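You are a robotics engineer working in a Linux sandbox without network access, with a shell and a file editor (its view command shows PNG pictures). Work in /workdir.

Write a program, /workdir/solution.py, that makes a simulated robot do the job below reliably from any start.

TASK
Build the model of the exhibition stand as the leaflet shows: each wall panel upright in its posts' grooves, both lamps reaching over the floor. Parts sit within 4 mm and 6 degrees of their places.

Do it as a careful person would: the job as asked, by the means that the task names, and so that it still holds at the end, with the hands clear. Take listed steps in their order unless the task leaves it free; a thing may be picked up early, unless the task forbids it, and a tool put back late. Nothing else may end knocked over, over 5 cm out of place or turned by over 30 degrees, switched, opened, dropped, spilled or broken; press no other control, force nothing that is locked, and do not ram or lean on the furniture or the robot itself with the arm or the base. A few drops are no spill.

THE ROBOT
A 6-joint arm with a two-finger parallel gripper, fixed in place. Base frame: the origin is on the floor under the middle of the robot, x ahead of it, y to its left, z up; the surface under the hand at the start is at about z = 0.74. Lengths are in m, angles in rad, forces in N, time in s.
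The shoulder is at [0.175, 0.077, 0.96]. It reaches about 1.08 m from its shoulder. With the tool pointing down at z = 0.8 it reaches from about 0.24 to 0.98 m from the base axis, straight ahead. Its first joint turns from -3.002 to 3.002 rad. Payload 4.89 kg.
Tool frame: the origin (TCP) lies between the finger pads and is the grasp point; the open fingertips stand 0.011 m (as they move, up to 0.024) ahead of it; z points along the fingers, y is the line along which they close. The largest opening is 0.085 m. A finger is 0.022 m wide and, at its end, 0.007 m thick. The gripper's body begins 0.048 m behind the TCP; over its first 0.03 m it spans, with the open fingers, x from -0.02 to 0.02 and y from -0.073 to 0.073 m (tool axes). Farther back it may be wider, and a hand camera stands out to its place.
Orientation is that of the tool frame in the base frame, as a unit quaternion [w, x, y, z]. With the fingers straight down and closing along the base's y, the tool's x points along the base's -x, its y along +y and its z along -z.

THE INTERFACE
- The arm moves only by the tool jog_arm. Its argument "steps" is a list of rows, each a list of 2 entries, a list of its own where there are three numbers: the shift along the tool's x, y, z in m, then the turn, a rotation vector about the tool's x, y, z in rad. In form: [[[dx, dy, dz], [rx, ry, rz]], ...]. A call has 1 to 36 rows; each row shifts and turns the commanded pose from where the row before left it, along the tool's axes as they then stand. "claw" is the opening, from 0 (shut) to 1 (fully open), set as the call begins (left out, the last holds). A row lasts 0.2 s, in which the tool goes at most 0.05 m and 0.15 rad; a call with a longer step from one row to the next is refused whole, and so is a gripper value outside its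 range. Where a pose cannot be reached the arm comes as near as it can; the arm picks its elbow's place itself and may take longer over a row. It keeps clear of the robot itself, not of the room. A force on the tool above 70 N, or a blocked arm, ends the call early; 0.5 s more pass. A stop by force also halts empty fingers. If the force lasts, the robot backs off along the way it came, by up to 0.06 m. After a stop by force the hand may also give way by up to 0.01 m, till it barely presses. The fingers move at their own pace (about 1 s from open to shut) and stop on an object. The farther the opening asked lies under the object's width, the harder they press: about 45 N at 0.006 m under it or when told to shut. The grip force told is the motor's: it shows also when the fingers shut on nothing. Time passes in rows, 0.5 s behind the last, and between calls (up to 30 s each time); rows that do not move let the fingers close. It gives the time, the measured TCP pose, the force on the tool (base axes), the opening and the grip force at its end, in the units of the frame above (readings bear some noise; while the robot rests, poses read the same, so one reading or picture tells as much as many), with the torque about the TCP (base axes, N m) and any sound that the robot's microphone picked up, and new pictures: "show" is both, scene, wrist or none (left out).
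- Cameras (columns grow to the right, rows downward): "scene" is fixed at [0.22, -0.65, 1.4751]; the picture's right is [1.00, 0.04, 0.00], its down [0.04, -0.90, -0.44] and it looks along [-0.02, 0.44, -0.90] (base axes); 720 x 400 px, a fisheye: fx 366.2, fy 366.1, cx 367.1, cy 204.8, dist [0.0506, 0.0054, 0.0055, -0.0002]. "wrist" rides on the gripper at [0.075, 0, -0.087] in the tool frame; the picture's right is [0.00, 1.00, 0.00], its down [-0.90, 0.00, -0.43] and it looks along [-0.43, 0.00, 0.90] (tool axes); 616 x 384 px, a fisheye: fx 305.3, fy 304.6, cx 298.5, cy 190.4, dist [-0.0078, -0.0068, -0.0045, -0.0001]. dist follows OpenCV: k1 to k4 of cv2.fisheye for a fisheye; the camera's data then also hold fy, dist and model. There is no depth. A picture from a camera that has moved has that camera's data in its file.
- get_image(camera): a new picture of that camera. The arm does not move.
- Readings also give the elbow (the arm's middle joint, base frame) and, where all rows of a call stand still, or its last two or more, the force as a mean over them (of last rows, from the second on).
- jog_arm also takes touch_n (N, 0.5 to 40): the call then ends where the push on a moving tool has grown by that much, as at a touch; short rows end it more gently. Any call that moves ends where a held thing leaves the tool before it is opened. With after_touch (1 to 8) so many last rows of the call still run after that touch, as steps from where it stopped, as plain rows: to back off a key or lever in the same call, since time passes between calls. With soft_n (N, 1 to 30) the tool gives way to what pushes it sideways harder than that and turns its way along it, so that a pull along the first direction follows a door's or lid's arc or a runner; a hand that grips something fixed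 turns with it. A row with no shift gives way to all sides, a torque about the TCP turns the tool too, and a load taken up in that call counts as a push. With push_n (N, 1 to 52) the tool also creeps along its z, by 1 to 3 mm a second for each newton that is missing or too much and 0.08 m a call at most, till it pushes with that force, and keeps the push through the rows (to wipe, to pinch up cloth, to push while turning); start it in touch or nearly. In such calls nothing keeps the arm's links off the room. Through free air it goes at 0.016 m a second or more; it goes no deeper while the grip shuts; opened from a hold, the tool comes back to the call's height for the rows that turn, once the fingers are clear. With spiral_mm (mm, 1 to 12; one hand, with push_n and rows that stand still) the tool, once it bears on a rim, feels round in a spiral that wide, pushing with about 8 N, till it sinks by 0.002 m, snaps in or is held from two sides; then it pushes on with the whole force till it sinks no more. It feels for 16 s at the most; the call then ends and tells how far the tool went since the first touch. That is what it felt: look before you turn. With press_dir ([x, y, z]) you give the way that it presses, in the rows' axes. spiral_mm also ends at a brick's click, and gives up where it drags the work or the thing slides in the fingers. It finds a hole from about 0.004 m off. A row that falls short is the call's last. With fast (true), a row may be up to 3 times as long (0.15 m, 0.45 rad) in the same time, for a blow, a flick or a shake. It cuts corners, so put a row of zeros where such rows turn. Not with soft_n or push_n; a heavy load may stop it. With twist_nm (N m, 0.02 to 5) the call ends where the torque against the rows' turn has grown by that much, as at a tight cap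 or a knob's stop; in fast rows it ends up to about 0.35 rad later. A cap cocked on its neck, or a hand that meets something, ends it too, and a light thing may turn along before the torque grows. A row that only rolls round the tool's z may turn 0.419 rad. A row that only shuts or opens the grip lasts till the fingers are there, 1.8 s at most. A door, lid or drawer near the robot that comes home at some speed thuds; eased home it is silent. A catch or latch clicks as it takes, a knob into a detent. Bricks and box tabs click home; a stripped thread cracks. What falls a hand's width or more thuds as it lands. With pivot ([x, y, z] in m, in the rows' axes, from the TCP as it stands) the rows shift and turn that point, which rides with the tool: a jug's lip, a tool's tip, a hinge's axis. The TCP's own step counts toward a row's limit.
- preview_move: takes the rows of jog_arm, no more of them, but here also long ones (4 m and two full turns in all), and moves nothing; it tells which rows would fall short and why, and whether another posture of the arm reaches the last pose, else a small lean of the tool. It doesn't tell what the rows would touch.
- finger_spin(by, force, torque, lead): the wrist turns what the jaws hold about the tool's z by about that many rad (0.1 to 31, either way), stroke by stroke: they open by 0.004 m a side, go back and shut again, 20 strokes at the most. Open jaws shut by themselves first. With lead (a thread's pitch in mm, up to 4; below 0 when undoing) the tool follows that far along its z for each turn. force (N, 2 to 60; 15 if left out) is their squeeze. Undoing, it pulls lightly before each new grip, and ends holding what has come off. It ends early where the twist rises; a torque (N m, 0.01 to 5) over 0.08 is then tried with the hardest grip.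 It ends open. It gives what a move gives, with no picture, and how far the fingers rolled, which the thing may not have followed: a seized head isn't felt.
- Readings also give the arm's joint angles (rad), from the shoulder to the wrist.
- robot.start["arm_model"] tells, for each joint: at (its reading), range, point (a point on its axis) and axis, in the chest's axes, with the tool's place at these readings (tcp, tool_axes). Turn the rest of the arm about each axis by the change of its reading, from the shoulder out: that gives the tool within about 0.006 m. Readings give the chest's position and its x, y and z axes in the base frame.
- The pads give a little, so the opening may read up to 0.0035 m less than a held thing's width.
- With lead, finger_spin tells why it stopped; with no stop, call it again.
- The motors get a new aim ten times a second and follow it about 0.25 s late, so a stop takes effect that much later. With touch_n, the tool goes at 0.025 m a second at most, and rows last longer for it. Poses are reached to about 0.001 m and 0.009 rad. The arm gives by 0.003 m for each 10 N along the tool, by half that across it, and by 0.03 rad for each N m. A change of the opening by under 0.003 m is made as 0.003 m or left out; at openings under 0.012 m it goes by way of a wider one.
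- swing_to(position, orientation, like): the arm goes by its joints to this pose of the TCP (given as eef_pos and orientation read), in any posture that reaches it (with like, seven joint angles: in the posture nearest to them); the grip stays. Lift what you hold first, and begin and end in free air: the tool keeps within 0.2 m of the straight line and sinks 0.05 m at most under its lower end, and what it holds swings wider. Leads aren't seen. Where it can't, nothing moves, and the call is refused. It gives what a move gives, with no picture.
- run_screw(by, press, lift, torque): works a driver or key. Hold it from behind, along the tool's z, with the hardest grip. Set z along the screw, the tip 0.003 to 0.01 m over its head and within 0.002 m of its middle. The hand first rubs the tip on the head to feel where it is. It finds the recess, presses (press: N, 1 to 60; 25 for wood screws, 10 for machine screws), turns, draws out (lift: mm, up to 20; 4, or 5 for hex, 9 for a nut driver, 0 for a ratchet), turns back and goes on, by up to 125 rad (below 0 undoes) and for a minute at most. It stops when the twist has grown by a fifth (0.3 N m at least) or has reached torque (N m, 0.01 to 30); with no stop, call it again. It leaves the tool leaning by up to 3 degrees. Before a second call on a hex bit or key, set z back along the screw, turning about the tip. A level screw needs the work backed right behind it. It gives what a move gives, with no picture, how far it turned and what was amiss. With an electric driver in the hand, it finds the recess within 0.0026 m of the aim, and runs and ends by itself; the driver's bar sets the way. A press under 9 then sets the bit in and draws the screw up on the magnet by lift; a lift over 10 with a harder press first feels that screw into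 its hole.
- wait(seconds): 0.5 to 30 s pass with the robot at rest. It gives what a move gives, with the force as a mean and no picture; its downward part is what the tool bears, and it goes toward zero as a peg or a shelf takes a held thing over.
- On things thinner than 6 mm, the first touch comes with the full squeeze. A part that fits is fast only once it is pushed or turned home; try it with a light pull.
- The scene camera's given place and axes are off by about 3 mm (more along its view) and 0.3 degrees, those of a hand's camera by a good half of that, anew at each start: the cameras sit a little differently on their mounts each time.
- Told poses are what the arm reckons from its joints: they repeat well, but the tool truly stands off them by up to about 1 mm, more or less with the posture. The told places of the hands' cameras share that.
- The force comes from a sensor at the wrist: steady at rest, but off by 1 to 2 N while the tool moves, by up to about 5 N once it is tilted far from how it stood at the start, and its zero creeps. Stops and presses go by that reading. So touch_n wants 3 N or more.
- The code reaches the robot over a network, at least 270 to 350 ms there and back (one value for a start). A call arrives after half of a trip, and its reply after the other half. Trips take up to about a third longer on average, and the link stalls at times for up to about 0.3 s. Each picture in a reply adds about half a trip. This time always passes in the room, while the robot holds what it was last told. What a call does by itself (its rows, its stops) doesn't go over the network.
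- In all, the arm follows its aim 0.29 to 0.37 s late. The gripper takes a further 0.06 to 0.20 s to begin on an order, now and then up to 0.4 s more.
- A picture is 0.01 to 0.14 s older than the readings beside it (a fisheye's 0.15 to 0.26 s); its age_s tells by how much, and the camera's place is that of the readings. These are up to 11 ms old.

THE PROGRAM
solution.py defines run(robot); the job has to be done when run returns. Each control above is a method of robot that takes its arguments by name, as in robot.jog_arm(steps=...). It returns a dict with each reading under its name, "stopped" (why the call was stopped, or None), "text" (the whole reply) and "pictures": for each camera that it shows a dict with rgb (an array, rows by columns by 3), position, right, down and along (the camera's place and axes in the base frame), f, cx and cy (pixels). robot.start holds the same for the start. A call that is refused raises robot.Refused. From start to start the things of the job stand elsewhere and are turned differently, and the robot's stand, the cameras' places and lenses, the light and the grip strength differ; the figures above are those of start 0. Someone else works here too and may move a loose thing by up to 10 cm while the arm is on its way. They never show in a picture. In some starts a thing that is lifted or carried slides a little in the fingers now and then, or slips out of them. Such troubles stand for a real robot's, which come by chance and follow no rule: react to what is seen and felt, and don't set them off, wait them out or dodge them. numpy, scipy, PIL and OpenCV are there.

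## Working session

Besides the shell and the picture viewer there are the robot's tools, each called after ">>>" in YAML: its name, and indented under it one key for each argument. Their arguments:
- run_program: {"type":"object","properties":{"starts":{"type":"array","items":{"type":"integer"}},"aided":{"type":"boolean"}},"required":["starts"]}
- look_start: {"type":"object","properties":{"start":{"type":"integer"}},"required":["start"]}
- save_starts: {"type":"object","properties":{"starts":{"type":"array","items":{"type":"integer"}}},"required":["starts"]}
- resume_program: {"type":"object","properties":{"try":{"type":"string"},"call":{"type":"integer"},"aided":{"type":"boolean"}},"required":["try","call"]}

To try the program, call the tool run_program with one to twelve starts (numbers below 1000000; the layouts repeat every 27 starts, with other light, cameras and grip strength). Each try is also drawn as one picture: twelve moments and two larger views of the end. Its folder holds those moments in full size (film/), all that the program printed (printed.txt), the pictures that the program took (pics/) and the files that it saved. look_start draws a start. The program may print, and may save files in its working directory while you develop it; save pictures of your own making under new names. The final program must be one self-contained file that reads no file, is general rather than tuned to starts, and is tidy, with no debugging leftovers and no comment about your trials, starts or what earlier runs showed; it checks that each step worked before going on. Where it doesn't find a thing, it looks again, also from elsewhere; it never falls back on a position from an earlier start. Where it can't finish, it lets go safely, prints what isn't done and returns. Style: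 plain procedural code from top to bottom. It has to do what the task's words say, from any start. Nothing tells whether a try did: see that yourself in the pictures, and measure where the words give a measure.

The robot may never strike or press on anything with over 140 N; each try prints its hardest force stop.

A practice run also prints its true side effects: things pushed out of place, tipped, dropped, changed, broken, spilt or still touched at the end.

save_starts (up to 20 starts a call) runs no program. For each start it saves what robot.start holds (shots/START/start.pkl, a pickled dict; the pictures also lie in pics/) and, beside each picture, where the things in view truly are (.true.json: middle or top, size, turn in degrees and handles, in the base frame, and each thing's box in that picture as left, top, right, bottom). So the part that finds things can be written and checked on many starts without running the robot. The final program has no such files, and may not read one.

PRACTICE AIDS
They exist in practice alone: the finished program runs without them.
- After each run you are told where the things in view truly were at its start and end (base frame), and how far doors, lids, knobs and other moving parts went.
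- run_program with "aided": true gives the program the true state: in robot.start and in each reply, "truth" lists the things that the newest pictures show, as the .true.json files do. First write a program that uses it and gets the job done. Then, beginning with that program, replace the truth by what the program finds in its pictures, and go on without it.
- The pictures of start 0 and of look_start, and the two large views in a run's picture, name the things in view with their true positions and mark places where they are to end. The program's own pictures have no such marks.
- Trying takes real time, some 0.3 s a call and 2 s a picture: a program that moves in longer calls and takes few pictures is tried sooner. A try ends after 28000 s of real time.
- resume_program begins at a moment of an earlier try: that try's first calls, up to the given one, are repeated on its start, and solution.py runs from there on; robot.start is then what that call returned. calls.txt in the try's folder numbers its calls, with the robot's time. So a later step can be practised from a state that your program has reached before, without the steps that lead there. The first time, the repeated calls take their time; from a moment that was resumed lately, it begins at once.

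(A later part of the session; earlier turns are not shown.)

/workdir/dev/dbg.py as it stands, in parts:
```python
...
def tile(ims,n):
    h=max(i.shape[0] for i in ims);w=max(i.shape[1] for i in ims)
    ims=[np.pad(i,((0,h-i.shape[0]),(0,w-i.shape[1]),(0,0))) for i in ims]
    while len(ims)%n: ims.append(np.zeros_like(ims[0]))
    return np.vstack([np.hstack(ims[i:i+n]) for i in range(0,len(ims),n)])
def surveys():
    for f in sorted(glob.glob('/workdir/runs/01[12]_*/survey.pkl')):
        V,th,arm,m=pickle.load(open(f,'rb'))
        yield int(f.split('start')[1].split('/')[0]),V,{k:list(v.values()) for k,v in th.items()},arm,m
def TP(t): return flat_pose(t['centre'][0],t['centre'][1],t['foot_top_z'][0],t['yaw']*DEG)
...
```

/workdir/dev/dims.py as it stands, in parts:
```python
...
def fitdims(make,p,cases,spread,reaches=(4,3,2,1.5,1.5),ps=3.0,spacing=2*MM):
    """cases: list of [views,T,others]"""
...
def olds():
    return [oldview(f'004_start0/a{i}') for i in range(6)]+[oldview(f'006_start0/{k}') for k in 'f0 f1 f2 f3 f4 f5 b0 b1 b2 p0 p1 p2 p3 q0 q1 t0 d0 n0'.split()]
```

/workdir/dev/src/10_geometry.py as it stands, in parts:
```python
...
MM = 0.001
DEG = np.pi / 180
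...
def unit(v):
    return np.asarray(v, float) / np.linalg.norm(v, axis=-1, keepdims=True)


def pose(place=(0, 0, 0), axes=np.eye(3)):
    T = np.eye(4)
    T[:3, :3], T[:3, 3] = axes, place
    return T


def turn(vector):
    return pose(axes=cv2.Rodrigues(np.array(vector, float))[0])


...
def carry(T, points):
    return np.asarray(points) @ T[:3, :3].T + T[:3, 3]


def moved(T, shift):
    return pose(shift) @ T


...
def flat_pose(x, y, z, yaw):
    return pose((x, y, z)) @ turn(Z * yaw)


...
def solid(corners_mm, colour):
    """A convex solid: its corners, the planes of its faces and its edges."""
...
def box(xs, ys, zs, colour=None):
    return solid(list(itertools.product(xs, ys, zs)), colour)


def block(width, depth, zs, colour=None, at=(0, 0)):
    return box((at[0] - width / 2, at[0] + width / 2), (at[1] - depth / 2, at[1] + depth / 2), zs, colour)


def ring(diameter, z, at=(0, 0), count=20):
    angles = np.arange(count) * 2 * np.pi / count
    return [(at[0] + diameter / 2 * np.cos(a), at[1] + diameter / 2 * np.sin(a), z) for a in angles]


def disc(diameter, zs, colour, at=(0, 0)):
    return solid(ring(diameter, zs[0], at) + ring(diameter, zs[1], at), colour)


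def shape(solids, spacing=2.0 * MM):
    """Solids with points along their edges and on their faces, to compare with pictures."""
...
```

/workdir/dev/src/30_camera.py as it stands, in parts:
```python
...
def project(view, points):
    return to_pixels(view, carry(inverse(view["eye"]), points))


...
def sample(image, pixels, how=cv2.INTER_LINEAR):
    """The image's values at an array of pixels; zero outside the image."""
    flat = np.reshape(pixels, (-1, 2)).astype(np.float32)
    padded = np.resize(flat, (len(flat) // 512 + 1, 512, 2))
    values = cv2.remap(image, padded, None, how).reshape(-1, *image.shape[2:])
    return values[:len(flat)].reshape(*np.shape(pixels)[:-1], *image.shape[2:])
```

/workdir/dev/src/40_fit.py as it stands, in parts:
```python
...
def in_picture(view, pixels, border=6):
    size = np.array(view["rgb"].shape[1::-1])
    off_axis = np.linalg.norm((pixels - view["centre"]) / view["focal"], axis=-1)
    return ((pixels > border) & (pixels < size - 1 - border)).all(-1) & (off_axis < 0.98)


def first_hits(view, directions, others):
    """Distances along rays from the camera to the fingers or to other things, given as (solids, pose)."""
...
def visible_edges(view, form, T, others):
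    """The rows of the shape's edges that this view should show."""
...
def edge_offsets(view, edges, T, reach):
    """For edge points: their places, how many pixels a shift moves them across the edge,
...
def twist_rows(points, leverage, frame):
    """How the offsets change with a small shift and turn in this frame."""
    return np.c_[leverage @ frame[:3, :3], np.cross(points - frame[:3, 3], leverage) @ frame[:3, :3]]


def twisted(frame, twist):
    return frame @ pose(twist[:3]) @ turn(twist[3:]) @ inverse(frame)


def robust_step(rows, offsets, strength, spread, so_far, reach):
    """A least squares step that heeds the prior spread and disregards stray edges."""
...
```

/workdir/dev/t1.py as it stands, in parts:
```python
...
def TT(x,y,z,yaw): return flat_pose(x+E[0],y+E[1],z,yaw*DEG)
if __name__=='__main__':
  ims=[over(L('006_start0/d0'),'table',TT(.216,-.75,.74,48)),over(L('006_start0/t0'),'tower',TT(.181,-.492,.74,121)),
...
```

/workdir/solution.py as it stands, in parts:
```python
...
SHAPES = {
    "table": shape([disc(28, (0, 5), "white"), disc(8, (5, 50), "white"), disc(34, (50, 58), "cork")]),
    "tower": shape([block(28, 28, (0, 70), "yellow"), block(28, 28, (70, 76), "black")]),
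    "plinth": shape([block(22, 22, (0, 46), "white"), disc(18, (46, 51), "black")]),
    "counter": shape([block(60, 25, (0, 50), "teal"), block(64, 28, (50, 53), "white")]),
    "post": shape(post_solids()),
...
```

View /workdir/dev/m.png

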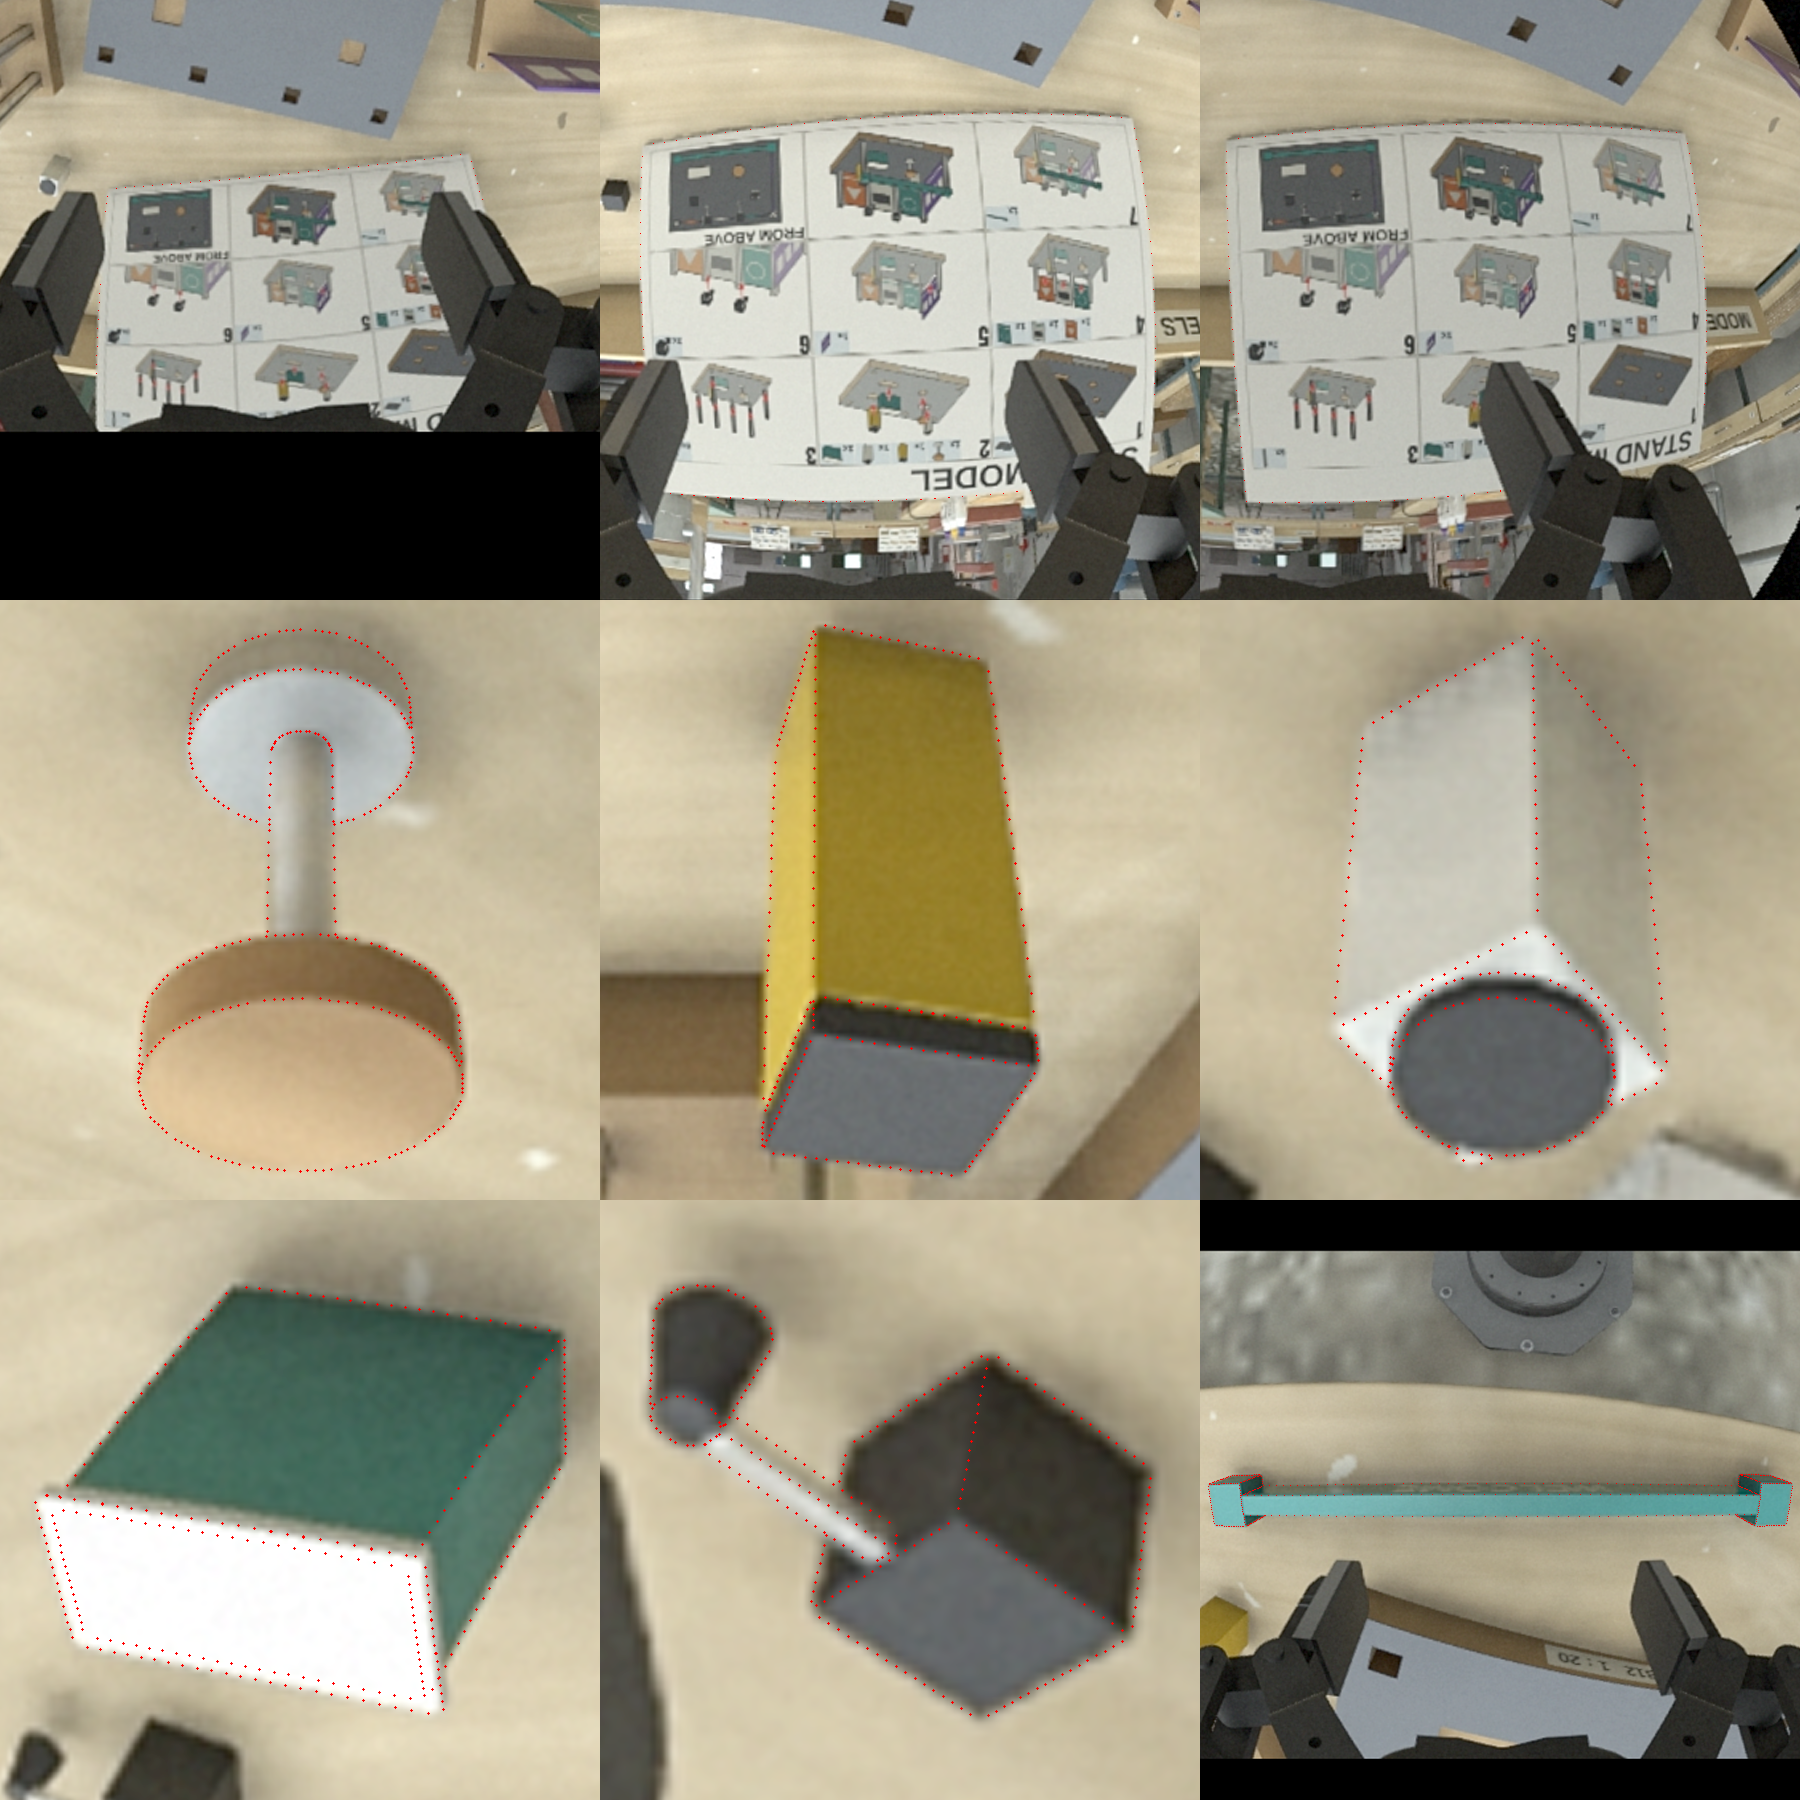

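```bash
cd /workdir/dev; cat > t4.py <<'EOF'
from dims import *
import dbg
for gam in (1.0,1.6,2.2):
  V=olds()
  for v in V:
    lin=(v['rgb']/255.)**gam*255/(gam*0.55**(gam-1)); sm=cv2.GaussianBlur(lin.astype(np.float32),(0,0),0.7); v['slopes']=[cv2.Sobel(sm,-1,dx,1-dx,scale=1/8) for dx in (1,0)]
  B=flat_pose(.2556,-.6167,.7396,-135*DEG)
  posts=[(SHAPES['post']['solids'],B@pose((x*MM,y*MM,.004))) for x,y in POST_RACK_HOLES]
  def near(T,d=0.33): return [v for v in V if np.linalg.norm(v['eye'][:3,3]-T[:3,3])<d]
  def T0(x,y,yaw,z=0.7396): return flat_pose(x+.001,y-.002,z,yaw*DEG)
  S=(2,2,.2,0,0,3)
  def run(make,p,Ts,oth=posts):
    c=[[near(T),T,oth] for T in Ts]; f=fitdims(make,p,c,S,reaches=(3,2,2,1.5,1.5),ps=2,spacing=1*MM)
  print(gam)
  run(lambda a,b,h1,h2:[block(a,a,(0,h1),'w'),block(b,b,(h1,h2),'w')],dict(a=28,b=28,h1=70,h2=76),[T0(.181,-.492,121)])
  run(lambda a,b,c,d:[block(a,b,(0,50),'w'),block(c,d,(50,53),'w')],dict(a=60,b=25,c=64,d=28),[T0(.052,-.652,25)])
  run(lambda a,x,h,w:[block(a,a,(0,h),'w',(s*x,0)) for s in(-1,1)]+[block(2*x-a,w,(0,h),'w')],dict(a=22.5,x=138,h=22,w=10),[T0(.231,-.306,-131)],[])
  def post(o,i,o2,i2,c,h): return [solid([(sx*x,sy*y,z) for z,outer,inner in ((0,o2,i2),(4,o,i),(h-4,o,i),(h,o2,i2)) for x in (inner,outer) for y in (inner,outer)],'m') for sx in(-1,1) for sy in (-1,1)]+[block(c,c,(0,h),'m')]
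  rack=([block(90,140,(0,30))],B)
  c=[[near(moved(T,Z*.15),.25),T,[p for p in posts if p[1] is not T]+[rack]] for _,T in posts]
  fitdims(post,dict(o=7.8,i=2,o2=7.4,i2=2.5,c=7.2,h=154),c,(1,1,.2,.5,.5,2),reaches=(3,2,2,1.5,1.5),ps=1,spacing=1*MM)
EOF
python3 t4.py
python3 -c "
from dbg import *
for s,V,th,arm,m in surveys():
    F=TP(th['model floor'][0]); f=SHAPES['floor']; P=carry(F,f['faces'][(f['colours']=='slate')&(f['faces'][:,1,2]>.5),0])
    o=[]
    for v in V:
        p=project(v,P); ok=in_picture(v,p)&(p[:,1]<230)
        if ok.mean()>0.4: o.append(np.median(sample(v['rgb'],p[ok]),0).astype(int).tolist())
    print(s,*o)
"
```

```text
1.0
{'a': '27.48±0.05', 'b': '27.39±0.05', 'h1': '70.62±0.11', 'h2': '76.01±0.11'} agree 0.93
{'a': '59.49±0.19', 'b': '23.79±0.23', 'c': '64.73±0.21', 'd': '28.44±0.19'} agree 0.82
{'a': '22.14±0.04', 'x': '138.20±0.03', 'h': '21.82±0.08', 'w': '9.74±0.05'} agree 0.88
{'o': '7.66±0.01', 'i': '2.18±0.02', 'o2': '7.37±0.03', 'i2': '2.53±0.03', 'c': '7.27±0.07', 'h': '153.74±0.10'} agree 0.69
1.6
{'a': '27.56±0.05', 'b': '27.44±0.05', 'h1': '70.64±0.12', 'h2': '76.21±0.12'} agree 0.9
{'a': '59.57±0.18', 'b': '24.02±0.23', 'c': '64.63±0.20', 'd': '28.28±0.19'} agree 0.82
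{'a': '22.20±0.04', 'x': '138.21±0.03', 'h': '22.04±0.08', 'w': '9.75±0.05'} agree 0.85
{'o': '7.68±0.01', 'i': '2.27±0.02', 'o2': '7.33±0.03', 'i2': '2.60±0.03', 'c': '7.14±0.07', 'h': '153.76±0.10'} agree 0.69
2.2
{'a': '27.62±0.05', 'b': '27.53±0.06', 'h1': '70.57±0.13', 'h2': '76.22±0.13'} agree 0.86
{'a': '59.61±0.18', 'b': '24.28±0.23', 'c': '64.46±0.19', 'd': '28.13±0.18'} agree 0.8
{'a': '22.24±0.04', 'x': '138.24±0.03', 'h': '22.24±0.08', 'w': '9.73±0.05'} agree 0.81
{'o': '7.72±0.01', 'i': '2.35±0.02', 'o2': '7.30±0.03', 'i2': '2.66±0.03', 'c': '7.01±0.07', 'h': '153.78±0.10'} agree 0.68
108 [121, 122, 124] [134, 135, 138] [119, 120, 123] [115, 116, 119] [117, 118, 121] [128, 129, 132]
114 [117, 122, 128] [115, 120, 126] [113, 118, 124] [110, 115, 121] [113, 117, 124] [106, 110, 116] [109, 113, 119] [114, 119, 125]
124 [115, 126, 136] [116, 127, 136] [116, 128, 137] [115, 126, 135] [112, 123, 132] [105, 116, 124] [104, 114, 122]
133 [137, 144, 149] [125, 132, 136] [124, 131, 135] [120, 126, 130] [110, 115, 119] [125, 132, 136] [133, 140, 145]
110 [110, 122, 131] [117, 129, 138] [110, 121, 130] [100, 110, 118] [105, 116, 124] [106, 117, 125] [103, 114, 122] [101, 112, 120] [100, 110, 118]
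112 [120, 124, 131] [117, 121, 128] [120, 125, 132] [117, 121, 128] [121, 126, 133] [116, 121, 128] [117, 122, 128] [121, 126, 133] [129, 134, 141]
117 [124, 127, 128] [108, 111, 112] [124, 128, 129] [118, 122, 122] [119, 122, 123] [129, 133, 133] [111, 115, 115] [113, 116, 117] [120, 124, 125]
118 [118, 125, 127] [119, 125, 128] [135, 142, 145] [129, 135, 138] [117, 123, 125] [116, 122, 124] [111, 117, 119] [117, 123, 125] [125, 131, 134]
121 [109, 117, 127] [112, 120, 130] [108, 116, 126] [119, 127, 138] [119, 127, 139] [115, 123, 134] [114, 122, 133] [122, 131, 142] [114, 123, 133]
125 [109, 126, 138] [118, 135, 148] [113, 130, 142] [112, 129, 140] [120, 138, 150] [115, 133, 145] [110, 126, 138] [116, 134, 146] [107, 123, 134]
131 [109, 119, 126] [114, 124, 131] [108, 118, 125] [106, 116, 122] [102, 111, 118] [106, 116, 123] [101, 110, 116] [104, 114, 120] [102, 112, 118]
132 [119, 128, 130] [105, 113, 115] [121, 131, 133] [129, 138, 141] [117, 126, 129] [114, 123, 125] [117, 125, 127] [120, 128, 131] [117, 126, 128]
```

```bash
cd /workdir/dev; cat > src/20_parts.py <<'EOF'


# ---------------------------------------------------------------- the kit
# Shapes are in mm, with the origin in the middle of the underside.

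POST_HOLES = [(-138, 92), (-46, 92), (46, 92), (138, 92), (-138, -92), (138, -92)]
POST_RACK_HOLES = [(x, y) for y in (-50, 0, 50) for x in (-25, 25)]
PANEL_RACK_SLOTS = [-90, -30, 30, 90]
FLOOR_TOP = 28


def floor_solids():
    skin = (FLOOR_TOP - 0.04, FLOOR_TOP)
    mark = (FLOOR_TOP, FLOOR_TOP + 0.04)
    pockets = [block(22.6, 22.6, mark, "board", (-90, 35)), block(28.6, 28.6, mark, "board", (85, 35)),
               disc(28.4, mark, "board", (-45, -35)), block(60.6, 25.6, mark, "board", (70, -45))]
    holes = [block(16, 16, mark, "black", at) for at in POST_HOLES]
    return [block(320, 230, (0, skin[0])), block(320, 230, skin, "slate")] + pockets + holes


def post_solids():
    levels = ((0, 7.4, 2.5), (4, 7.7, 2.2), (150, 7.7, 2.2), (154, 7.4, 2.5))
    bars = [solid([(sx * x, sy * y, z) for z, outer, inner in levels
                   for x in (inner, outer) for y in (inner, outer)], "metal")
            for sx in (-1, 1) for sy in (-1, 1)]
    return bars + [block(7.2, 7.2, (0, 154), "metal")]


def panel_solids(width, colour):
    return [block(width, 3, (0, 120), colour)]


def lamp_solids():
    return [block(22.3, 22.3, (0, 22), "black"),
            box((-1.5, 1.5), (-32, -11.15), (18.5, 21), "metal"),
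            solid(ring(11.8, 8.5, (0, -35), 12) + ring(6.8, 20.5, (0, -35), 12), "black")]


def beam_solids():
    caps = [block(22.3, 22.3, (0, 22), "teal", (x, 0)) for x in (-138, 138)]
    return caps + [block(253.7, 9.8, (0, 22), "teal")]


def leaflet_solids():
    return [solid([(x, y + back, z) for x in (-210.5, 210.5) for y, z in ((0, 4), (150, 265)) for back in (0, 1)],
                  "paper")]


SHAPES = {
    "floor": shape(floor_solids(), 4 * MM),
    "leaflet": shape(leaflet_solids(), 6 * MM),
    "post rack": shape([block(90, 140, (0, 30), "board")], 4 * MM),
    "panel rack": shape([block(200, 220, (0, 22), "board")], 4 * MM),
    "table": shape([disc(28.2, (0, 7.3), "white"), disc(7.7, (7.3, 50), "white"), disc(34, (50, 58), "cork")]),
    "tower": shape([block(27.6, 27.6, (0, 70.5), "yellow"), block(27.6, 27.6, (70.5, 76), "black")]),
    "plinth": shape([block(21.7, 21.7, (0, 48), "white"), disc(20, (48, 51), "black")]),
    "counter": shape([block(59.6, 24.4, (0, 50), "green"), block(64.4, 28.2, (50, 53), "white")]),
    "post": shape(post_solids()),
    "teal panel": shape(panel_solids(83, "green")),
    "white panel": shape(panel_solids(83, "white")),
    "orange panel": shape(panel_solids(83, "orange")),
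    "purple panel": shape(panel_solids(175, "purple")),
    "lamp": shape(lamp_solids(), 1.5 * MM),
    "beam": shape(beam_solids()),
}
EOF
cat >> dbg.py <<'EOF'
KIND={'model floor':'floor','grooved post':'post','white wall panel':'white panel','orange wall panel':'orange panel','teal wall panel':'teal panel','purple wall panel':'purple panel','model counter':'counter','model plinth':'plinth','model tower':'tower','model table':'table','fascia beam':'beam','model lamp':'lamp'}
def truths(th):
    out=[]
    for k,ts in th.items():
        for t in ts:
            T=TP(t)
            if k=='model lamp': T=T@pose((0,.0148,0))
            if 'panel' in k: T=T@pose((0,0,.06))@turn(X*0.035*0)@pose((0,0,-.06))
            out.append((KIND[k],T))
    return out
EOF
cat > t5.py <<'EOF'
from dbg import *
from collections import defaultdict
acc=defaultdict(list)
for s,V,th,arm,m in surveys():
    L=truths(th); P=np.mean([T[:3,3] for k,T in L if k=='post'],0); B=flat_pose(P[0],P[1],0.74,th['grooved post'][0]['yaw']*DEG)
    L+=[('post rack',B),('panel rack',B@pose((-.575,-.0645,0)))]
    out=[];gain=None
    for i,(k,T) in enumerate(L):
        oth=[(SHAPES[a]['solids'],b) for a,b in L if b is not T]
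        T2,q,n=fit(V,SHAPES[k],T,(3,3,1,2 if 'panel' in k else .2,2 if 'panel' in k else .2,3),oth)
        out.append(f'{k[:4]} {q:.2f} {np.linalg.norm(carry(T2,[0,0,.05])-carry(T,[0,0,.05]))*1e3:.1f}')
        f=SHAPES[k]
        for v in V:
            P=carry(T2,f['faces'][:300,0]); N=f['faces'][:300,1]; sight=P-v['eye'][:3,3]; p=project(v,P)
            ok=in_picture(v,p)&(first_hits(v,unit(sight),oth+[(f['solids'],T2)])>np.linalg.norm(sight,axis=1))&((unit(sight)*(N@T2[:3,:3].T)).sum(1)<-0.15)
            c=sample(v['rgb'],p).astype(float)
            for col in set(f['colours'][:300]):
                for top in (0,1):
                    mk=ok&(f['colours'][:300]==col)&((N[:,2]>.5)==top)
                    acc[(k,str(col),top,s)]+=c[mk].tolist()
    print(s,*out[0:1],*out[6:])
    for v in V:
        P=carry(B,np.c_[np.random.uniform(-.3,.25,300),np.random.uniform(-.27,-.2,300),np.zeros(300)]); p=project(v,P); acc[('bench','bench',1,s)]+=sample(v['rgb'],p[in_picture(v,p)]).tolist()
ref={s:np.median(c,0) for (k,col,top,s),c in acc.items() if col=='slate' and top}
tot=defaultdict(list)
for (k,col,top,s),c in acc.items():
    if c: tot[(k,col,top)]+=(np.array(c)*np.array([115,123,130])/ref[s]).tolist()
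pickle.dump(dict(tot),open('cols.pkl','wb'))
for key,c in tot.items():
    c=np.log(np.array(c)+15); f=np.c_[c.mean(1),c[:,0]-c[:,1],c[:,2]-c[:,1]]
    q=np.percentile(f,[16,50,84],axis=0); print(key,len(c),(np.exp(np.median(c,0))-15).round(),'l',q[:,0].round(2),'rg',q[:,1].round(2),'bg',q[:,2].round(2))
EOF
python3 t5.py
```

```text
108 floo 0.66 1.6 post 0.65 1.6 whit 0.55 2.1 oran 0.74 2.7 teal 0.67 1.8 purp 0.64 1.3 coun 0.73 2.3 plin 0.60 2.1 towe 0.88 3.0 tabl 0.71 0.8 beam 0.66 2.7 post 0.67 2.4 pane 0.67 0.9
114 floo 0.72 3.2 post 0.50 1.3 whit 0.52 2.5 oran 0.53 3.1 teal 0.55 3.4 purp 0.53 3.5 coun 0.77 3.0 plin 0.53 2.7 towe 0.81 2.8 tabl 0.59 3.4 beam 0.67 2.5 lamp 0.63 3.3 lamp 0.69 3.6 post 0.76 3.6 pane 0.71 3.3
124 floo 0.73 5.0 post 0.41 1.9 whit 0.56 4.9 oran 0.59 4.6 teal 0.62 4.9 purp 0.49 5.0 coun 0.60 4.1 plin 0.47 3.8 towe 0.63 4.6 tabl 0.70 4.8 beam 0.71 4.8 post 0.71 5.0 pane 0.68 5.9
133 floo 0.93 4.4 post 0.61 4.1 whit 0.64 2.4 oran 0.73 3.6 teal 0.72 2.8 purp 0.67 2.6 coun 0.84 3.4 plin 0.65 4.2 towe 0.91 3.5 tabl 0.70 3.5 beam 0.86 5.2 post 0.75 3.5 pane 0.84 4.1
110 floo 0.85 3.0 post 0.62 3.6 whit 0.68 2.4 oran 0.71 2.2 teal 0.68 2.6 purp 0.58 3.7 coun 0.89 3.3 plin 0.72 2.7 towe 0.86 1.9 tabl 0.73 1.9 beam 0.76 2.6 post 0.83 3.2 pane 0.72 2.8
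112 floo 0.65 4.0 post 0.44 1.0 whit 0.48 0.7 oran 0.47 1.5 teal 0.53 3.1 purp 0.50 4.9 coun 0.59 3.7 plin 0.55 4.7 towe 0.60 4.3 tabl 0.50 3.1 beam 0.51 1.4 post 0.65 4.3 pane 0.76 3.9
117 floo 0.84 1.8 post 0.57 1.7 whit 0.71 1.5 oran 0.67 0.9 teal 0.68 2.1 purp 0.59 2.2 coun 0.81 2.4 plin 0.57 2.2 towe 0.79 2.2 tabl 0.62 3.2 beam 0.77 2.0 post 0.71 2.0 pane 0.74 2.0
118 floo 0.82 6.2 post 0.45 2.5 whit 0.61 3.9 oran 0.59 4.4 teal 0.64 4.9 purp 0.54 3.5 coun 0.72 4.4 plin 0.60 5.8 towe 0.75 6.4 tabl 0.63 5.3 beam 0.71 5.3 post 0.73 6.3 pane 0.75 5.6
121 floo 0.88 3.1 post 0.51 2.8 whit 0.47 2.0 oran 0.62 3.5 teal 0.62 4.2 purp 0.59 4.5 coun 0.88 2.9 plin 0.70 2.6 towe 0.83 2.2 tabl 0.74 2.5 beam 0.78 2.8 post 0.90 3.7 pane 0.81 3.4
125 floo 0.89 1.7 post 0.62 3.3 whit 0.67 2.2 oran 0.64 1.3 teal 0.60 3.4 purp 0.61 3.3 coun 0.79 2.6 plin 0.69 2.1 towe 0.78 2.4 tabl 0.73 1.8 beam 0.74 1.7 post 0.86 2.4 pane 0.75 3.1
131 floo 0.90 8.2 post 0.56 4.8 whit 0.50 4.9 oran 0.53 6.1 teal 0.51 5.0 purp 0.56 7.5 coun 0.71 5.2 plin 0.65 6.7 towe 0.84 7.8 tabl 0.56 3.8 beam 0.80 9.1 post 0.82 8.1 pane 0.82 8.3
132 floo 0.55 0.9 post 0.57 1.5 whit 0.55 0.9 purp 0.51 3.0 coun 0.64 1.5 plin 0.56 3.0 towe 0.72 1.2 tabl 0.56 1.6 beam 0.57 0.8 lamp 0.61 3.4 lamp 0.63 2.2 oran 0.59 1.7 teal 0.56 2.8 post 0.58 3.4 pane 0.63 1.8
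('floor', 'board', 1) 1105 [139. 124. 100.] l [4.62 4.91 5.03] rg [0.04 0.1  0.14] bg [-0.26 -0.18 -0.07]
('floor', 'black', 1) 753 [50. 45. 38.] l [3.71 4.07 4.37] rg [-0.02  0.06  0.14] bg [-0.22 -0.09  0.01]
('floor', 'slate', 1) 24746 [115. 123. 130.] l [4.88 4.92 4.97] rg [-0.07 -0.06 -0.05] bg [0.04 0.05 0.06]
('post', 'metal', 0) 26446 [117. 104.  79.] l [4.51 4.74 4.92] rg [0.07 0.1  0.14] bg [-0.28 -0.24 -0.18]
('post', 'metal', 1) 749 [230. 230. 221.] l [5.29 5.49 5.58] rg [-0.02  0.01  0.04] bg [-0.08 -0.03 -0.  ]
('white panel', 'white', 0) 5204 [126. 117.  96.] l [4.49 4.84 5.05] rg [0.03 0.06 0.09] bg [-0.22 -0.17 -0.14]
('white panel', 'white', 1) 56 [211. 206. 191.] l [5.13 5.39 5.52] rg [-0.    0.02  0.06] bg [-0.13 -0.06 -0.04]
('orange panel', 'orange', 0) 5713 [132.  75.  37.] l [4.28 4.46 4.8 ] rg [0.26 0.46 0.58] bg [-0.79 -0.57 -0.3 ]
('orange panel', 'orange', 1) 61 [196. 127.  72.] l [4.77 4.94 5.02] rg [0.33 0.4  0.45] bg [-0.57 -0.49 -0.42]
('teal panel', 'green', 0) 6063 [58. 74. 58.] l [4.18 4.35 4.58] rg [-0.44 -0.2  -0.02] bg [-0.24 -0.2  -0.16]
('teal panel', 'green', 1) 59 [ 78. 130. 120.] l [4.52 4.82 4.91] rg [-0.52 -0.41 -0.28] bg [-0.12 -0.07 -0.02]
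('purple panel', 'purple', 0) 6062 [81. 69. 73.] l [4.19 4.48 4.86] rg [0.05 0.15 0.22] bg [-0.14  0.03  0.27]
('purple panel', 'purple', 1) 58 [144. 124. 145.] l [4.82 5.03 5.19] rg [0.09 0.12 0.15] bg [0.01 0.12 0.29]
('counter', 'white', 0) 322 [160. 169. 161.] l [4.88 5.18 5.39] rg [-0.1  -0.05 -0.02] bg [-0.08 -0.05 -0.02]
('counter', 'white', 1) 2256 [244. 247. 247.] l [5.5  5.57 5.6 ] rg [-0.03 -0.02  0.01] bg [-0.03 -0.01  0.02]
('counter', 'green', 0) 3456 [49. 74. 61.] l [4.17 4.32 4.63] rg [-0.49 -0.29 -0.09] bg [-0.19 -0.15 -0.11]
('plinth', 'white', 0) 5258 [141. 135. 113.] l [4.79 4.97 5.17] rg [0.01 0.03 0.06] bg [-0.19 -0.15 -0.1 ]
('plinth', 'white', 1) 689 [197. 197. 185.] l [5.16 5.34 5.46] rg [-0.01  0.    0.02] bg [-0.08 -0.05 -0.03]
('plinth', 'black', 0) 199 [144. 146. 140.] l [4.71 5.06 5.23] rg [-0.03 -0.02 -0.  ] bg [-0.05 -0.03 -0.02]
('plinth', 'black', 1) 818 [84. 86. 86.] l [4.49 4.61 4.84] rg [-0.04 -0.02  0.01] bg [-0.07 -0.01  0.02]
('tower', 'yellow', 0) 4445 [135. 110.  36.] l [4.41 4.59 4.8 ] rg [0.14 0.18 0.21] bg [-1.13 -0.87 -0.53]
('tower', 'black', 0) 300 [92. 80. 43.] l [4.16 4.44 4.77] rg [0.07 0.11 0.15] bg [-0.7  -0.48 -0.25]
('tower', 'black', 1) 1091 [86. 88. 86.] l [4.52 4.63 4.73] rg [-0.04 -0.02  0.03] bg [-0.11 -0.01  0.02]
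('table', 'white', 0) 1213 [147. 144. 132.] l [4.8  5.05 5.3 ] rg [-0.02  0.02  0.06] bg [-0.17 -0.08 -0.02]
('table', 'white', 1) 970 [227. 230. 226.] l [5.33 5.49 5.57] rg [-0.03 -0.01  0.02] bg [-0.05 -0.02  0.01]
('table', 'cork', 0) 847 [146. 122.  90.] l [4.64 4.89 5.09] rg [0.11 0.17 0.21] bg [-0.35 -0.28 -0.19]
('table', 'cork', 1) 2363 [200. 170. 129.] l [5.08 5.19 5.27] rg [0.13 0.16 0.17] bg [-0.27 -0.25 -0.23]
('beam', 'teal', 0) 2578 [69. 88. 73.] l [4.3  4.52 4.74] rg [-0.47 -0.23 -0.05] bg [-0.2  -0.15 -0.07]
('beam', 'teal', 1) 2037 [ 84. 157. 151.] l [4.85 4.95 5.03] rg [-0.65 -0.54 -0.41] bg [-0.05 -0.02 -0.01]
('post rack', 'board', 0) 2786 [84. 67. 43.] l [4.18 4.35 4.6 ] rg [0.16 0.19 0.22] bg [-0.4  -0.36 -0.3 ]
('post rack', 'board', 1) 3941 [138. 118.  87.] l [4.72 4.85 4.95] rg [0.13 0.15 0.16] bg [-0.28 -0.26 -0.25]
('panel rack', 'board', 0) 1168 [93. 75. 51.] l [4.22 4.46 4.62] rg [0.15 0.18 0.21] bg [-0.37 -0.32 -0.28]
('panel rack', 'board', 1) 6517 [158. 134.  97.] l [4.67 4.96 5.07] rg [0.14 0.15 0.17] bg [-0.3  -0.28 -0.25]
('bench', 'bench', 1) 13222 [187. 172. 138.] l [5.05 5.19 5.26] rg [0.06 0.07 0.08] bg [-0.22 -0.2  -0.19]
('lamp', 'black', 0) 1341 [68. 64. 52.] l [3.86 4.33 4.74] rg [0.   0.06 0.08] bg [-0.22 -0.18 -0.06]
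('lamp', 'black', 1) 954 [91. 93. 90.] l [4.52 4.67 4.88] rg [-0.04 -0.    0.05] bg [-0.13 -0.03  0.01]
('lamp', 'metal', 0) 66 [164. 161. 148.] l [4.95 5.15 5.27] rg [-0.01  0.01  0.03] bg [-0.1  -0.06  0.01]
('lamp', 'metal', 1) 105 [167. 170. 165.] l [4.95 5.22 5.36] rg [-0.03 -0.01  0.01] bg [-0.06 -0.03  0.02]
```

```bash
cd /workdir/dev; cat > t6.py <<'EOF'
from dbg import *
for s,V,th,arm,m in surveys():
    F=TP(th['model floor'][0]); print(s,end=': ')
    for v in V:
        T,q,n=fit([v],SHAPES['floor'],F,(8,8,3,.5,.5,3),reaches=(7,4,2.5,1.5))
        if n>150:
            R=v['tool'][:3,:3]; d=(T[:3,3]-F[:3,3])@R*1000
            print(f'[{d[0]:.1f} {d[1]:.1f} {d[2]:.1f} q{q:.2f}]',end=' ')
        else: print('-',end=' ')
    print()
EOF
python3 t6.py; grep -h "age_s" ../runs/012_start131/pics/*wrist.json | head -3; cat ../runs/012_start131/calls.txt | cut -c1-200
```

```text
108: [0.3 2.0 0.8 q0.95] [0.5 2.0 1.0 q0.97] [2.0 2.0 4.5 q0.97] [1.6 3.2 2.3 q0.96] [1.9 1.2 1.7 q0.96] [1.0 1.3 1.4 q0.96] [0.5 1.1 0.5 q0.98] [-0.4 1.2 0.6 q0.89] 
114: [1.1 -3.5 0.8 q0.92] [1.2 -2.9 2.2 q0.95] [1.1 -1.2 0.4 q0.96] [1.4 -4.0 1.5 q0.91] [1.9 -1.6 -1.3 q0.94] [0.2 -3.2 -0.2 q0.89] [1.1 -2.8 0.2 q0.92] [0.9 -3.1 1.5 q0.96] [0.6 -4.0 1.1 q0.84] 
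124: [2.2 -5.0 3.4 q0.95] [1.8 -3.5 5.8 q0.95] [3.1 -2.4 3.5 q0.97] [4.6 -2.3 3.2 q0.97] [4.4 0.6 -0.5 q0.96] [4.0 -2.7 1.2 q0.91] [2.9 -2.1 2.6 q0.94] [2.1 -2.1 3.8 q0.95] [2.1 -2.2 3.7 q0.84] 
133: [1.7 1.0 3.6 q0.98] [2.3 0.6 4.7 q0.97] [0.8 2.0 3.4 q0.98] [-0.0 2.1 3.5 q0.96] - [-0.3 1.3 2.3 q0.97] [0.4 1.4 2.8 q0.94] [1.3 1.5 3.8 q0.94] [1.6 0.6 4.3 q0.93] 
110: [1.3 -1.0 2.7 q0.96] [1.5 -1.0 1.2 q0.97] [1.2 -0.8 3.2 q0.97] [0.9 -1.5 4.0 q0.98] [1.1 -1.9 1.6 q0.97] [0.5 -2.5 2.9 q0.99] [0.7 -1.4 2.9 q0.98] [1.0 -1.7 3.0 q0.97] [0.8 -1.5 3.0 q0.95] 
112: [-3.4 -2.3 1.6 q0.94] [2.2 -1.7 2.2 q0.98] [2.5 -0.1 4.1 q0.96] [0.4 -1.9 3.6 q0.96] [-0.5 -0.3 1.7 q0.98] [0.0 -2.4 1.9 q0.93] [-1.0 -2.0 2.1 q0.94] [-0.3 -2.4 2.6 q0.96] [-0.5 -2.5 3.5 q0.97] 
117: [3.6 0.5 0.9 q0.95] [1.8 2.0 0.5 q0.95] [2.0 1.0 0.5 q0.95] [2.2 -0.1 1.1 q0.96] [0.8 1.0 1.2 q0.97] [0.7 0.7 0.7 q0.93] [1.9 -0.5 -0.0 q0.94] [1.9 0.0 0.2 q0.95] [1.7 -0.9 0.3 q0.92] 
118: [3.7 -0.7 -4.8 q0.86] [4.1 0.1 -4.0 q0.96] [3.5 0.1 -3.5 q0.94] [2.9 -0.3 -2.4 q0.94] [2.8 -0.5 -3.1 q0.97] [2.9 -0.4 -3.5 q0.89] [3.5 -0.8 -3.5 q0.93] [3.4 0.5 -2.5 q0.90] [3.2 0.3 -2.6 q0.97] 
121: [-4.4 -1.9 -0.4 q0.96] [-2.9 -2.0 -0.3 q0.98] [-0.4 -2.8 -0.4 q0.98] [0.5 -2.3 0.8 q0.98] [0.7 -0.7 1.0 q0.97] [-0.8 -1.9 -0.7 q0.99] [-0.9 -2.5 0.4 q0.98] [-2.4 -2.7 0.9 q0.98] [-3.4 -1.6 1.8 q0.89] 
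125: [0.5 0.4 1.4 q0.97] [2.7 0.2 0.9 q0.98] [1.1 1.9 0.6 q0.97] [-0.2 0.3 3.0 q0.96] [-1.2 0.3 1.2 q0.97] [0.2 -0.3 2.6 q0.92] [0.9 1.0 1.2 q0.97] [0.9 0.7 0.8 q0.98] [2.7 1.6 1.4 q0.92] 
131: [-3.8 -1.5 6.1 q0.94] [-3.0 -1.3 5.8 q0.97] [-2.0 -1.6 6.5 q0.97] [-1.8 -1.8 7.5 q0.98] [-2.8 -0.4 6.4 q0.98] [-2.0 -2.1 6.7 q0.93] [-2.6 -1.8 6.6 q0.96] [-3.0 -0.8 6.4 q0.94] [-3.4 -1.0 6.6 q0.96] 
132: [-2.4 0.1 -0.0 q0.89] [-1.9 -0.1 -0.8 q0.93] [0.5 -0.0 0.2 q0.92] [1.6 -0.1 2.8 q0.97] [1.5 0.7 2.2 q0.86] [1.1 -1.8 1.3 q0.96] [0.5 1.4 0.5 q0.94] [-1.3 -1.0 -0.2 q0.97] [-1.5 -1.4 -0.4 q0.98] 
{"position": [0.3237, 0.2048, 1.1807], "right": [0.0004, 1.0, 0.0], "down": [0.9018, -0.0004, 0.4321], "along": [0.4321, -0.0002, -0.9018], "f": 305.3, "cx": 298.5, "cy": 190.4, "fy": 304.6, "dist": [-0.0078, -0.0068, -0.0045, -0.0001], "model": "fisheye", "age_s": 0.204}
{"position": [0.4166, 0.2155, 1.279], "right": [-0.5123, 0.8588, 0.0032], "down": [0.7344, 0.4363, 0.5199], "along": [0.445, 0.2688, -0.8543], "f": 305.3, "cx": 298.5, "cy": 190.4, "fy": 304.6, "dist": [-0.0078, -0.0068, -0.0045, -0.0001], "model": "fisheye", "age_s": 0.224}
{"position": [0.393, 0.282, 1.2367], "right": [-0.6429, 0.7659, -0.0011], "down": [0.6912, 0.5808, 0.4301], "along": [0.3301, 0.2758, -0.9028], "f": 305.3, "cx": 298.5, "cy": 190.4, "fy": 304.6, "dist": [-0.0078, -0.0068, -0.0045, -0.0001], "model": "fisheye", "age_s": 0.216}
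1 1.3 s jog_arm
2 3.5 s jog_arm
3 5.4 s jog_arm
4 8.1 s jog_arm
5 10.8 s jog_arm
6 13.6 s jog_arm
7 16.1 s jog_arm
8 18.7 s jog_arm
9 21.4 s jog_arm
10 23.9 s jog_arm
```

```bash
cd /workdir/dev; cat > t6.py <<'EOF'
from dbg import *
def calib(V,F,lens):
    f=SHAPES['floor']; n=len(V)
    sp=np.r_[[.01]*3,[.001]*2,.05,[.003]*3,[.006]*3,np.array([.01,3,3,.01])*lens+1e-9,np.tile([.0006]*3+[.0008]*3,n)]
    x=np.zeros(len(sp)); W=[dict(v) for v in V]; F0=F
    for reach in (8,5,3,2,1.5,1.5):
        R=[];O=[];S=[]
        for i,(v,w) in enumerate(zip(V,W)):
            e=visible_edges(w,f,F,[])
            if len(e)<5: continue
            P,L,o,s=edge_offsets(w,e,F,reach); r=np.zeros((len(e),len(sp)))
            r[:,:6]=twist_rows(P,L,pose(F[:3,3])); r[:,6:12]=-twist_rows(P,L,w['eye']); r[:,16+6*i:22+6*i]=-twist_rows(P,L,w['tool'])
            p=project(w,P); nn=unit(project(w,P+unit(L)*1e-5)-p); 
            t=project(w,P+(e[:,1]@F[:3,:3].T)*1e-5)-p; n0=unit(t)[:,::-1]*(1,-1)
            d=p-w['centre']; r[:,12]=(d*n0).sum(1); r[:,13:15]=n0; r[:,15]=(d*n0).sum(1)*(d**2).sum(1)/305**2
            R.append(r);O.append(o);S.append(s)
        R,O,S=map(np.concatenate,(R,O,S)); st,cov=robust_step(R,O,S,sp,x,reach); x+=st
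        F=twisted(pose(F0[:3,3]),x[:6])@F0
        for i,(v,w) in enumerate(zip(V,W)):
            j=x[16+6*i:22+6*i]
            w['eye']=twisted(v['tool'],j)@v['eye']@pose(x[6:9])@turn(x[9:12]); w['focal']=v['focal']*(1+x[12]); w['centre']=v['centre']+x[13:15]; w['lens']=v['lens']+[0,0,0,x[15],0]
    print('  floor',(x[:3]*1e3).round(1),'cam',(x[6:9]*1e3).round(1),(x[9:12]/DEG).round(2),'lens',x[12:16].round(4),'res',np.median(abs(O-R@st)).round(3))
    J=x[16:].reshape(-1,6); print('     jit',(J[:,:3].std(0)*1e3).round(2),(J[:,3:].std(0)*1e3).round(2))
    return W,F
if __name__=='__main__':
  for s,V,th,arm,m in surveys():
    F=TP(th['model floor'][0]); print(s)
    calib(V,F,0); calib(V,F,1)
EOF
python3 t6.py
```

```text
108
  floor [-1.3 -1.2 -1.8] cam [-1.8  0.8  0.4] [ 0.01 -0.17 -0.05] lens [-0.  0. -0. -0.] res 0.103
     jit [0.18 0.16 0.5 ] [0.39 0.22 0.24]
  floor [-1.5 -1.  -1.4] cam [-1.9 -0.1 -0.3] [-0.01 -0.02 -0.03] lens [ 0.0008  0.7504 -0.4822 -0.0014] res 0.103
     jit [0.19 0.15 0.45] [0.34 0.26 0.17]
114
  floor [ 0.8 -1.1 -1. ] cam [-0.1  0.9  0.6] [0.04 0.16 0.13] lens [-0. -0. -0. -0.] res 0.204
     jit [0.31 0.41 0.29] [0.39 0.24 0.39]
  floor [ 0.6 -1.3 -0.7] cam [-0.  -0.2 -0.4] [0.08 0.14 0.12] lens [ 0.0019 -0.0998 -0.7781 -0.002 ] res 0.203
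     jit [0.3  0.42 0.23] [0.35 0.22 0.36]
124
  floor [-0.7  0.1 -1.6] cam [-0.4  1.7 -0.9] [-0.15  0.35 -0.05] lens [-0. -0. -0. -0.] res 0.143
     jit [0.25 0.41 0.44] [0.54 0.21 0.54]
  floor [-1.   0.3 -0.4] cam [-0.4  1.3 -0.9] [-0.1   0.26 -0.07] lens [-0.0021 -0.493  -0.6033 -0.    ] res 0.144
     jit [0.25 0.41 0.35] [0.42 0.22 0.51]
133
  floor [-0.1  1.1 -2.8] cam [-1.4 -0.1 -0.7] [-0.11  0.09  0.12] lens [-0. -0. -0. -0.] res 0.122
     jit [0.2  0.17 0.33] [0.38 0.14 0.22]
  floor [-0.3  1.1 -1.8] cam [-1.4 -0.7 -1. ] [-0.1   0.06  0.12] lens [-0.0011 -0.1278 -0.5102 -0.0006] res 0.122
     jit [0.22 0.19 0.25] [0.26 0.15 0.2 ]
110
  floor [ 1.5 -0.5 -2. ] cam [ 0.7 -0.1 -0.6] [-0.21 -0.08  0.09] lens [ 0.  0.  0. -0.] res 0.112
     jit [0.13 0.25 0.44] [0.43 0.14 0.15]
  floor [ 1.3 -0.7 -2.8] cam [ 0.7 -1.1 -1.4] [-0.28 -0.04  0.09] lens [ 0.0032  0.1915  0.0763 -0.002 ] res 0.111
     jit [0.11 0.27 0.43] [0.43 0.17 0.19]
112
  floor [ 0.8 -2.   0.4] cam [-0.1 -0.5 -3.7] [-0.12 -0.02  0.09] lens [-0.  0. -0. -0.] res 0.133
     jit [0.81 0.51 0.56] [0.58 0.77 1.16]
  floor [ 0.5 -2.2  0.5] cam [ 0.  -1.7 -4.5] [-0.07  0.08  0.09] lens [ 0.0018  0.5339 -0.7752 -0.0015] res 0.131
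     jit [0.81 0.53 0.58] [0.62 0.77 1.13]
117
  floor [ 0.5 -0.2 -1.7] cam [-0.4  0.5  1.5] [-0.09 -0.09  0.09] lens [-0.  0.  0. -0.] res 0.152
     jit [0.41 0.43 0.36] [0.43 0.31 0.25]
  floor [ 0.3 -0.4 -1.1] cam [-0.1  0.2  1.6] [-0.13 -0.03  0.09] lens [-0.0013  0.4016  0.0152 -0.0002] res 0.153
     jit [0.43 0.43 0.3 ] [0.43 0.31 0.23]
118
  floor [-0.6  0.7  2.9] cam [0.8 2.1 1.5] [-0.09  0.01 -0.02] lens [ 0.  0. -0. -0.] res 0.168
     jit [0.23 0.31 0.41] [0.33 0.19 0.18]
  floor [-0.7  0.4  2.4] cam [0.8 1.  0.5] [-0.09  0.2   0.01] lens [ 0.0035  1.0367 -0.3957 -0.0023] res 0.165
     jit [0.2  0.3  0.39] [0.33 0.15 0.18]
121
  floor [ 1.  -1.3 -0.8] cam [-0.  -0.7 -0. ] [ 0.13  0.11 -0.15] lens [-0.  0.  0. -0.] res 0.097
     jit [0.25 0.22 0.46] [0.54 0.27 0.33]
  floor [ 0.6 -1.6 -1.4] cam [ 0.3 -2.1 -0.9] [ 0.01  0.26 -0.14] lens [ 0.0033  0.8395  0.1161 -0.0026] res 0.096
     jit [0.2  0.2  0.44] [0.51 0.15 0.35]
125
  floor [-1.4  1.9 -1.7] cam [1.8 1.6 1. ] [ 0.02 -0.06  0.01] lens [-0.  0. -0. -0.] res 0.123
     jit [0.31 0.42 0.47] [0.4  0.21 0.34]
  floor [-1.5  1.7 -1.9] cam [ 1.9  0.4 -0.3] [0.   0.08 0.03] lens [ 0.0032  0.8018 -0.4546 -0.0024] res 0.122
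     jit [0.27 0.42 0.46] [0.43 0.18 0.3 ]
131
  floor [ 0.5  0.1 -4.9] cam [ 1.1 -1.4 -2.7] [-0.01  0.02 -0.1 ] lens [-0.  0.  0. -0.] res 0.091
     jit [0.36 0.32 0.26] [0.28 0.23 0.19]
  floor [ 0.5  0.1 -4.9] cam [ 1.2 -1.3 -2.5] [-0.04  0.13 -0.08] lens [-0.0003  0.6257  0.2671  0.0002] res 0.091
     jit [0.34 0.32 0.27] [0.28 0.22 0.19]
132
  floor [ 2.1 -1.7 -0.8] cam [-0.9 -0.5 -0.2] [-0.01 -0.14 -0.14] lens [-0.  0. -0. -0.] res 0.178
     jit [0.21 0.64 0.29] [0.61 0.13 0.27]
  floor [ 1.8 -2.  -0.4] cam [-0.6 -1.4 -0.7] [-0.03 -0.1  -0.15] lens [ 0.0003  0.2576 -0.3916 -0.0012] res 0.176
     jit [0.2  0.65 0.26] [0.61 0.15 0.29]
```

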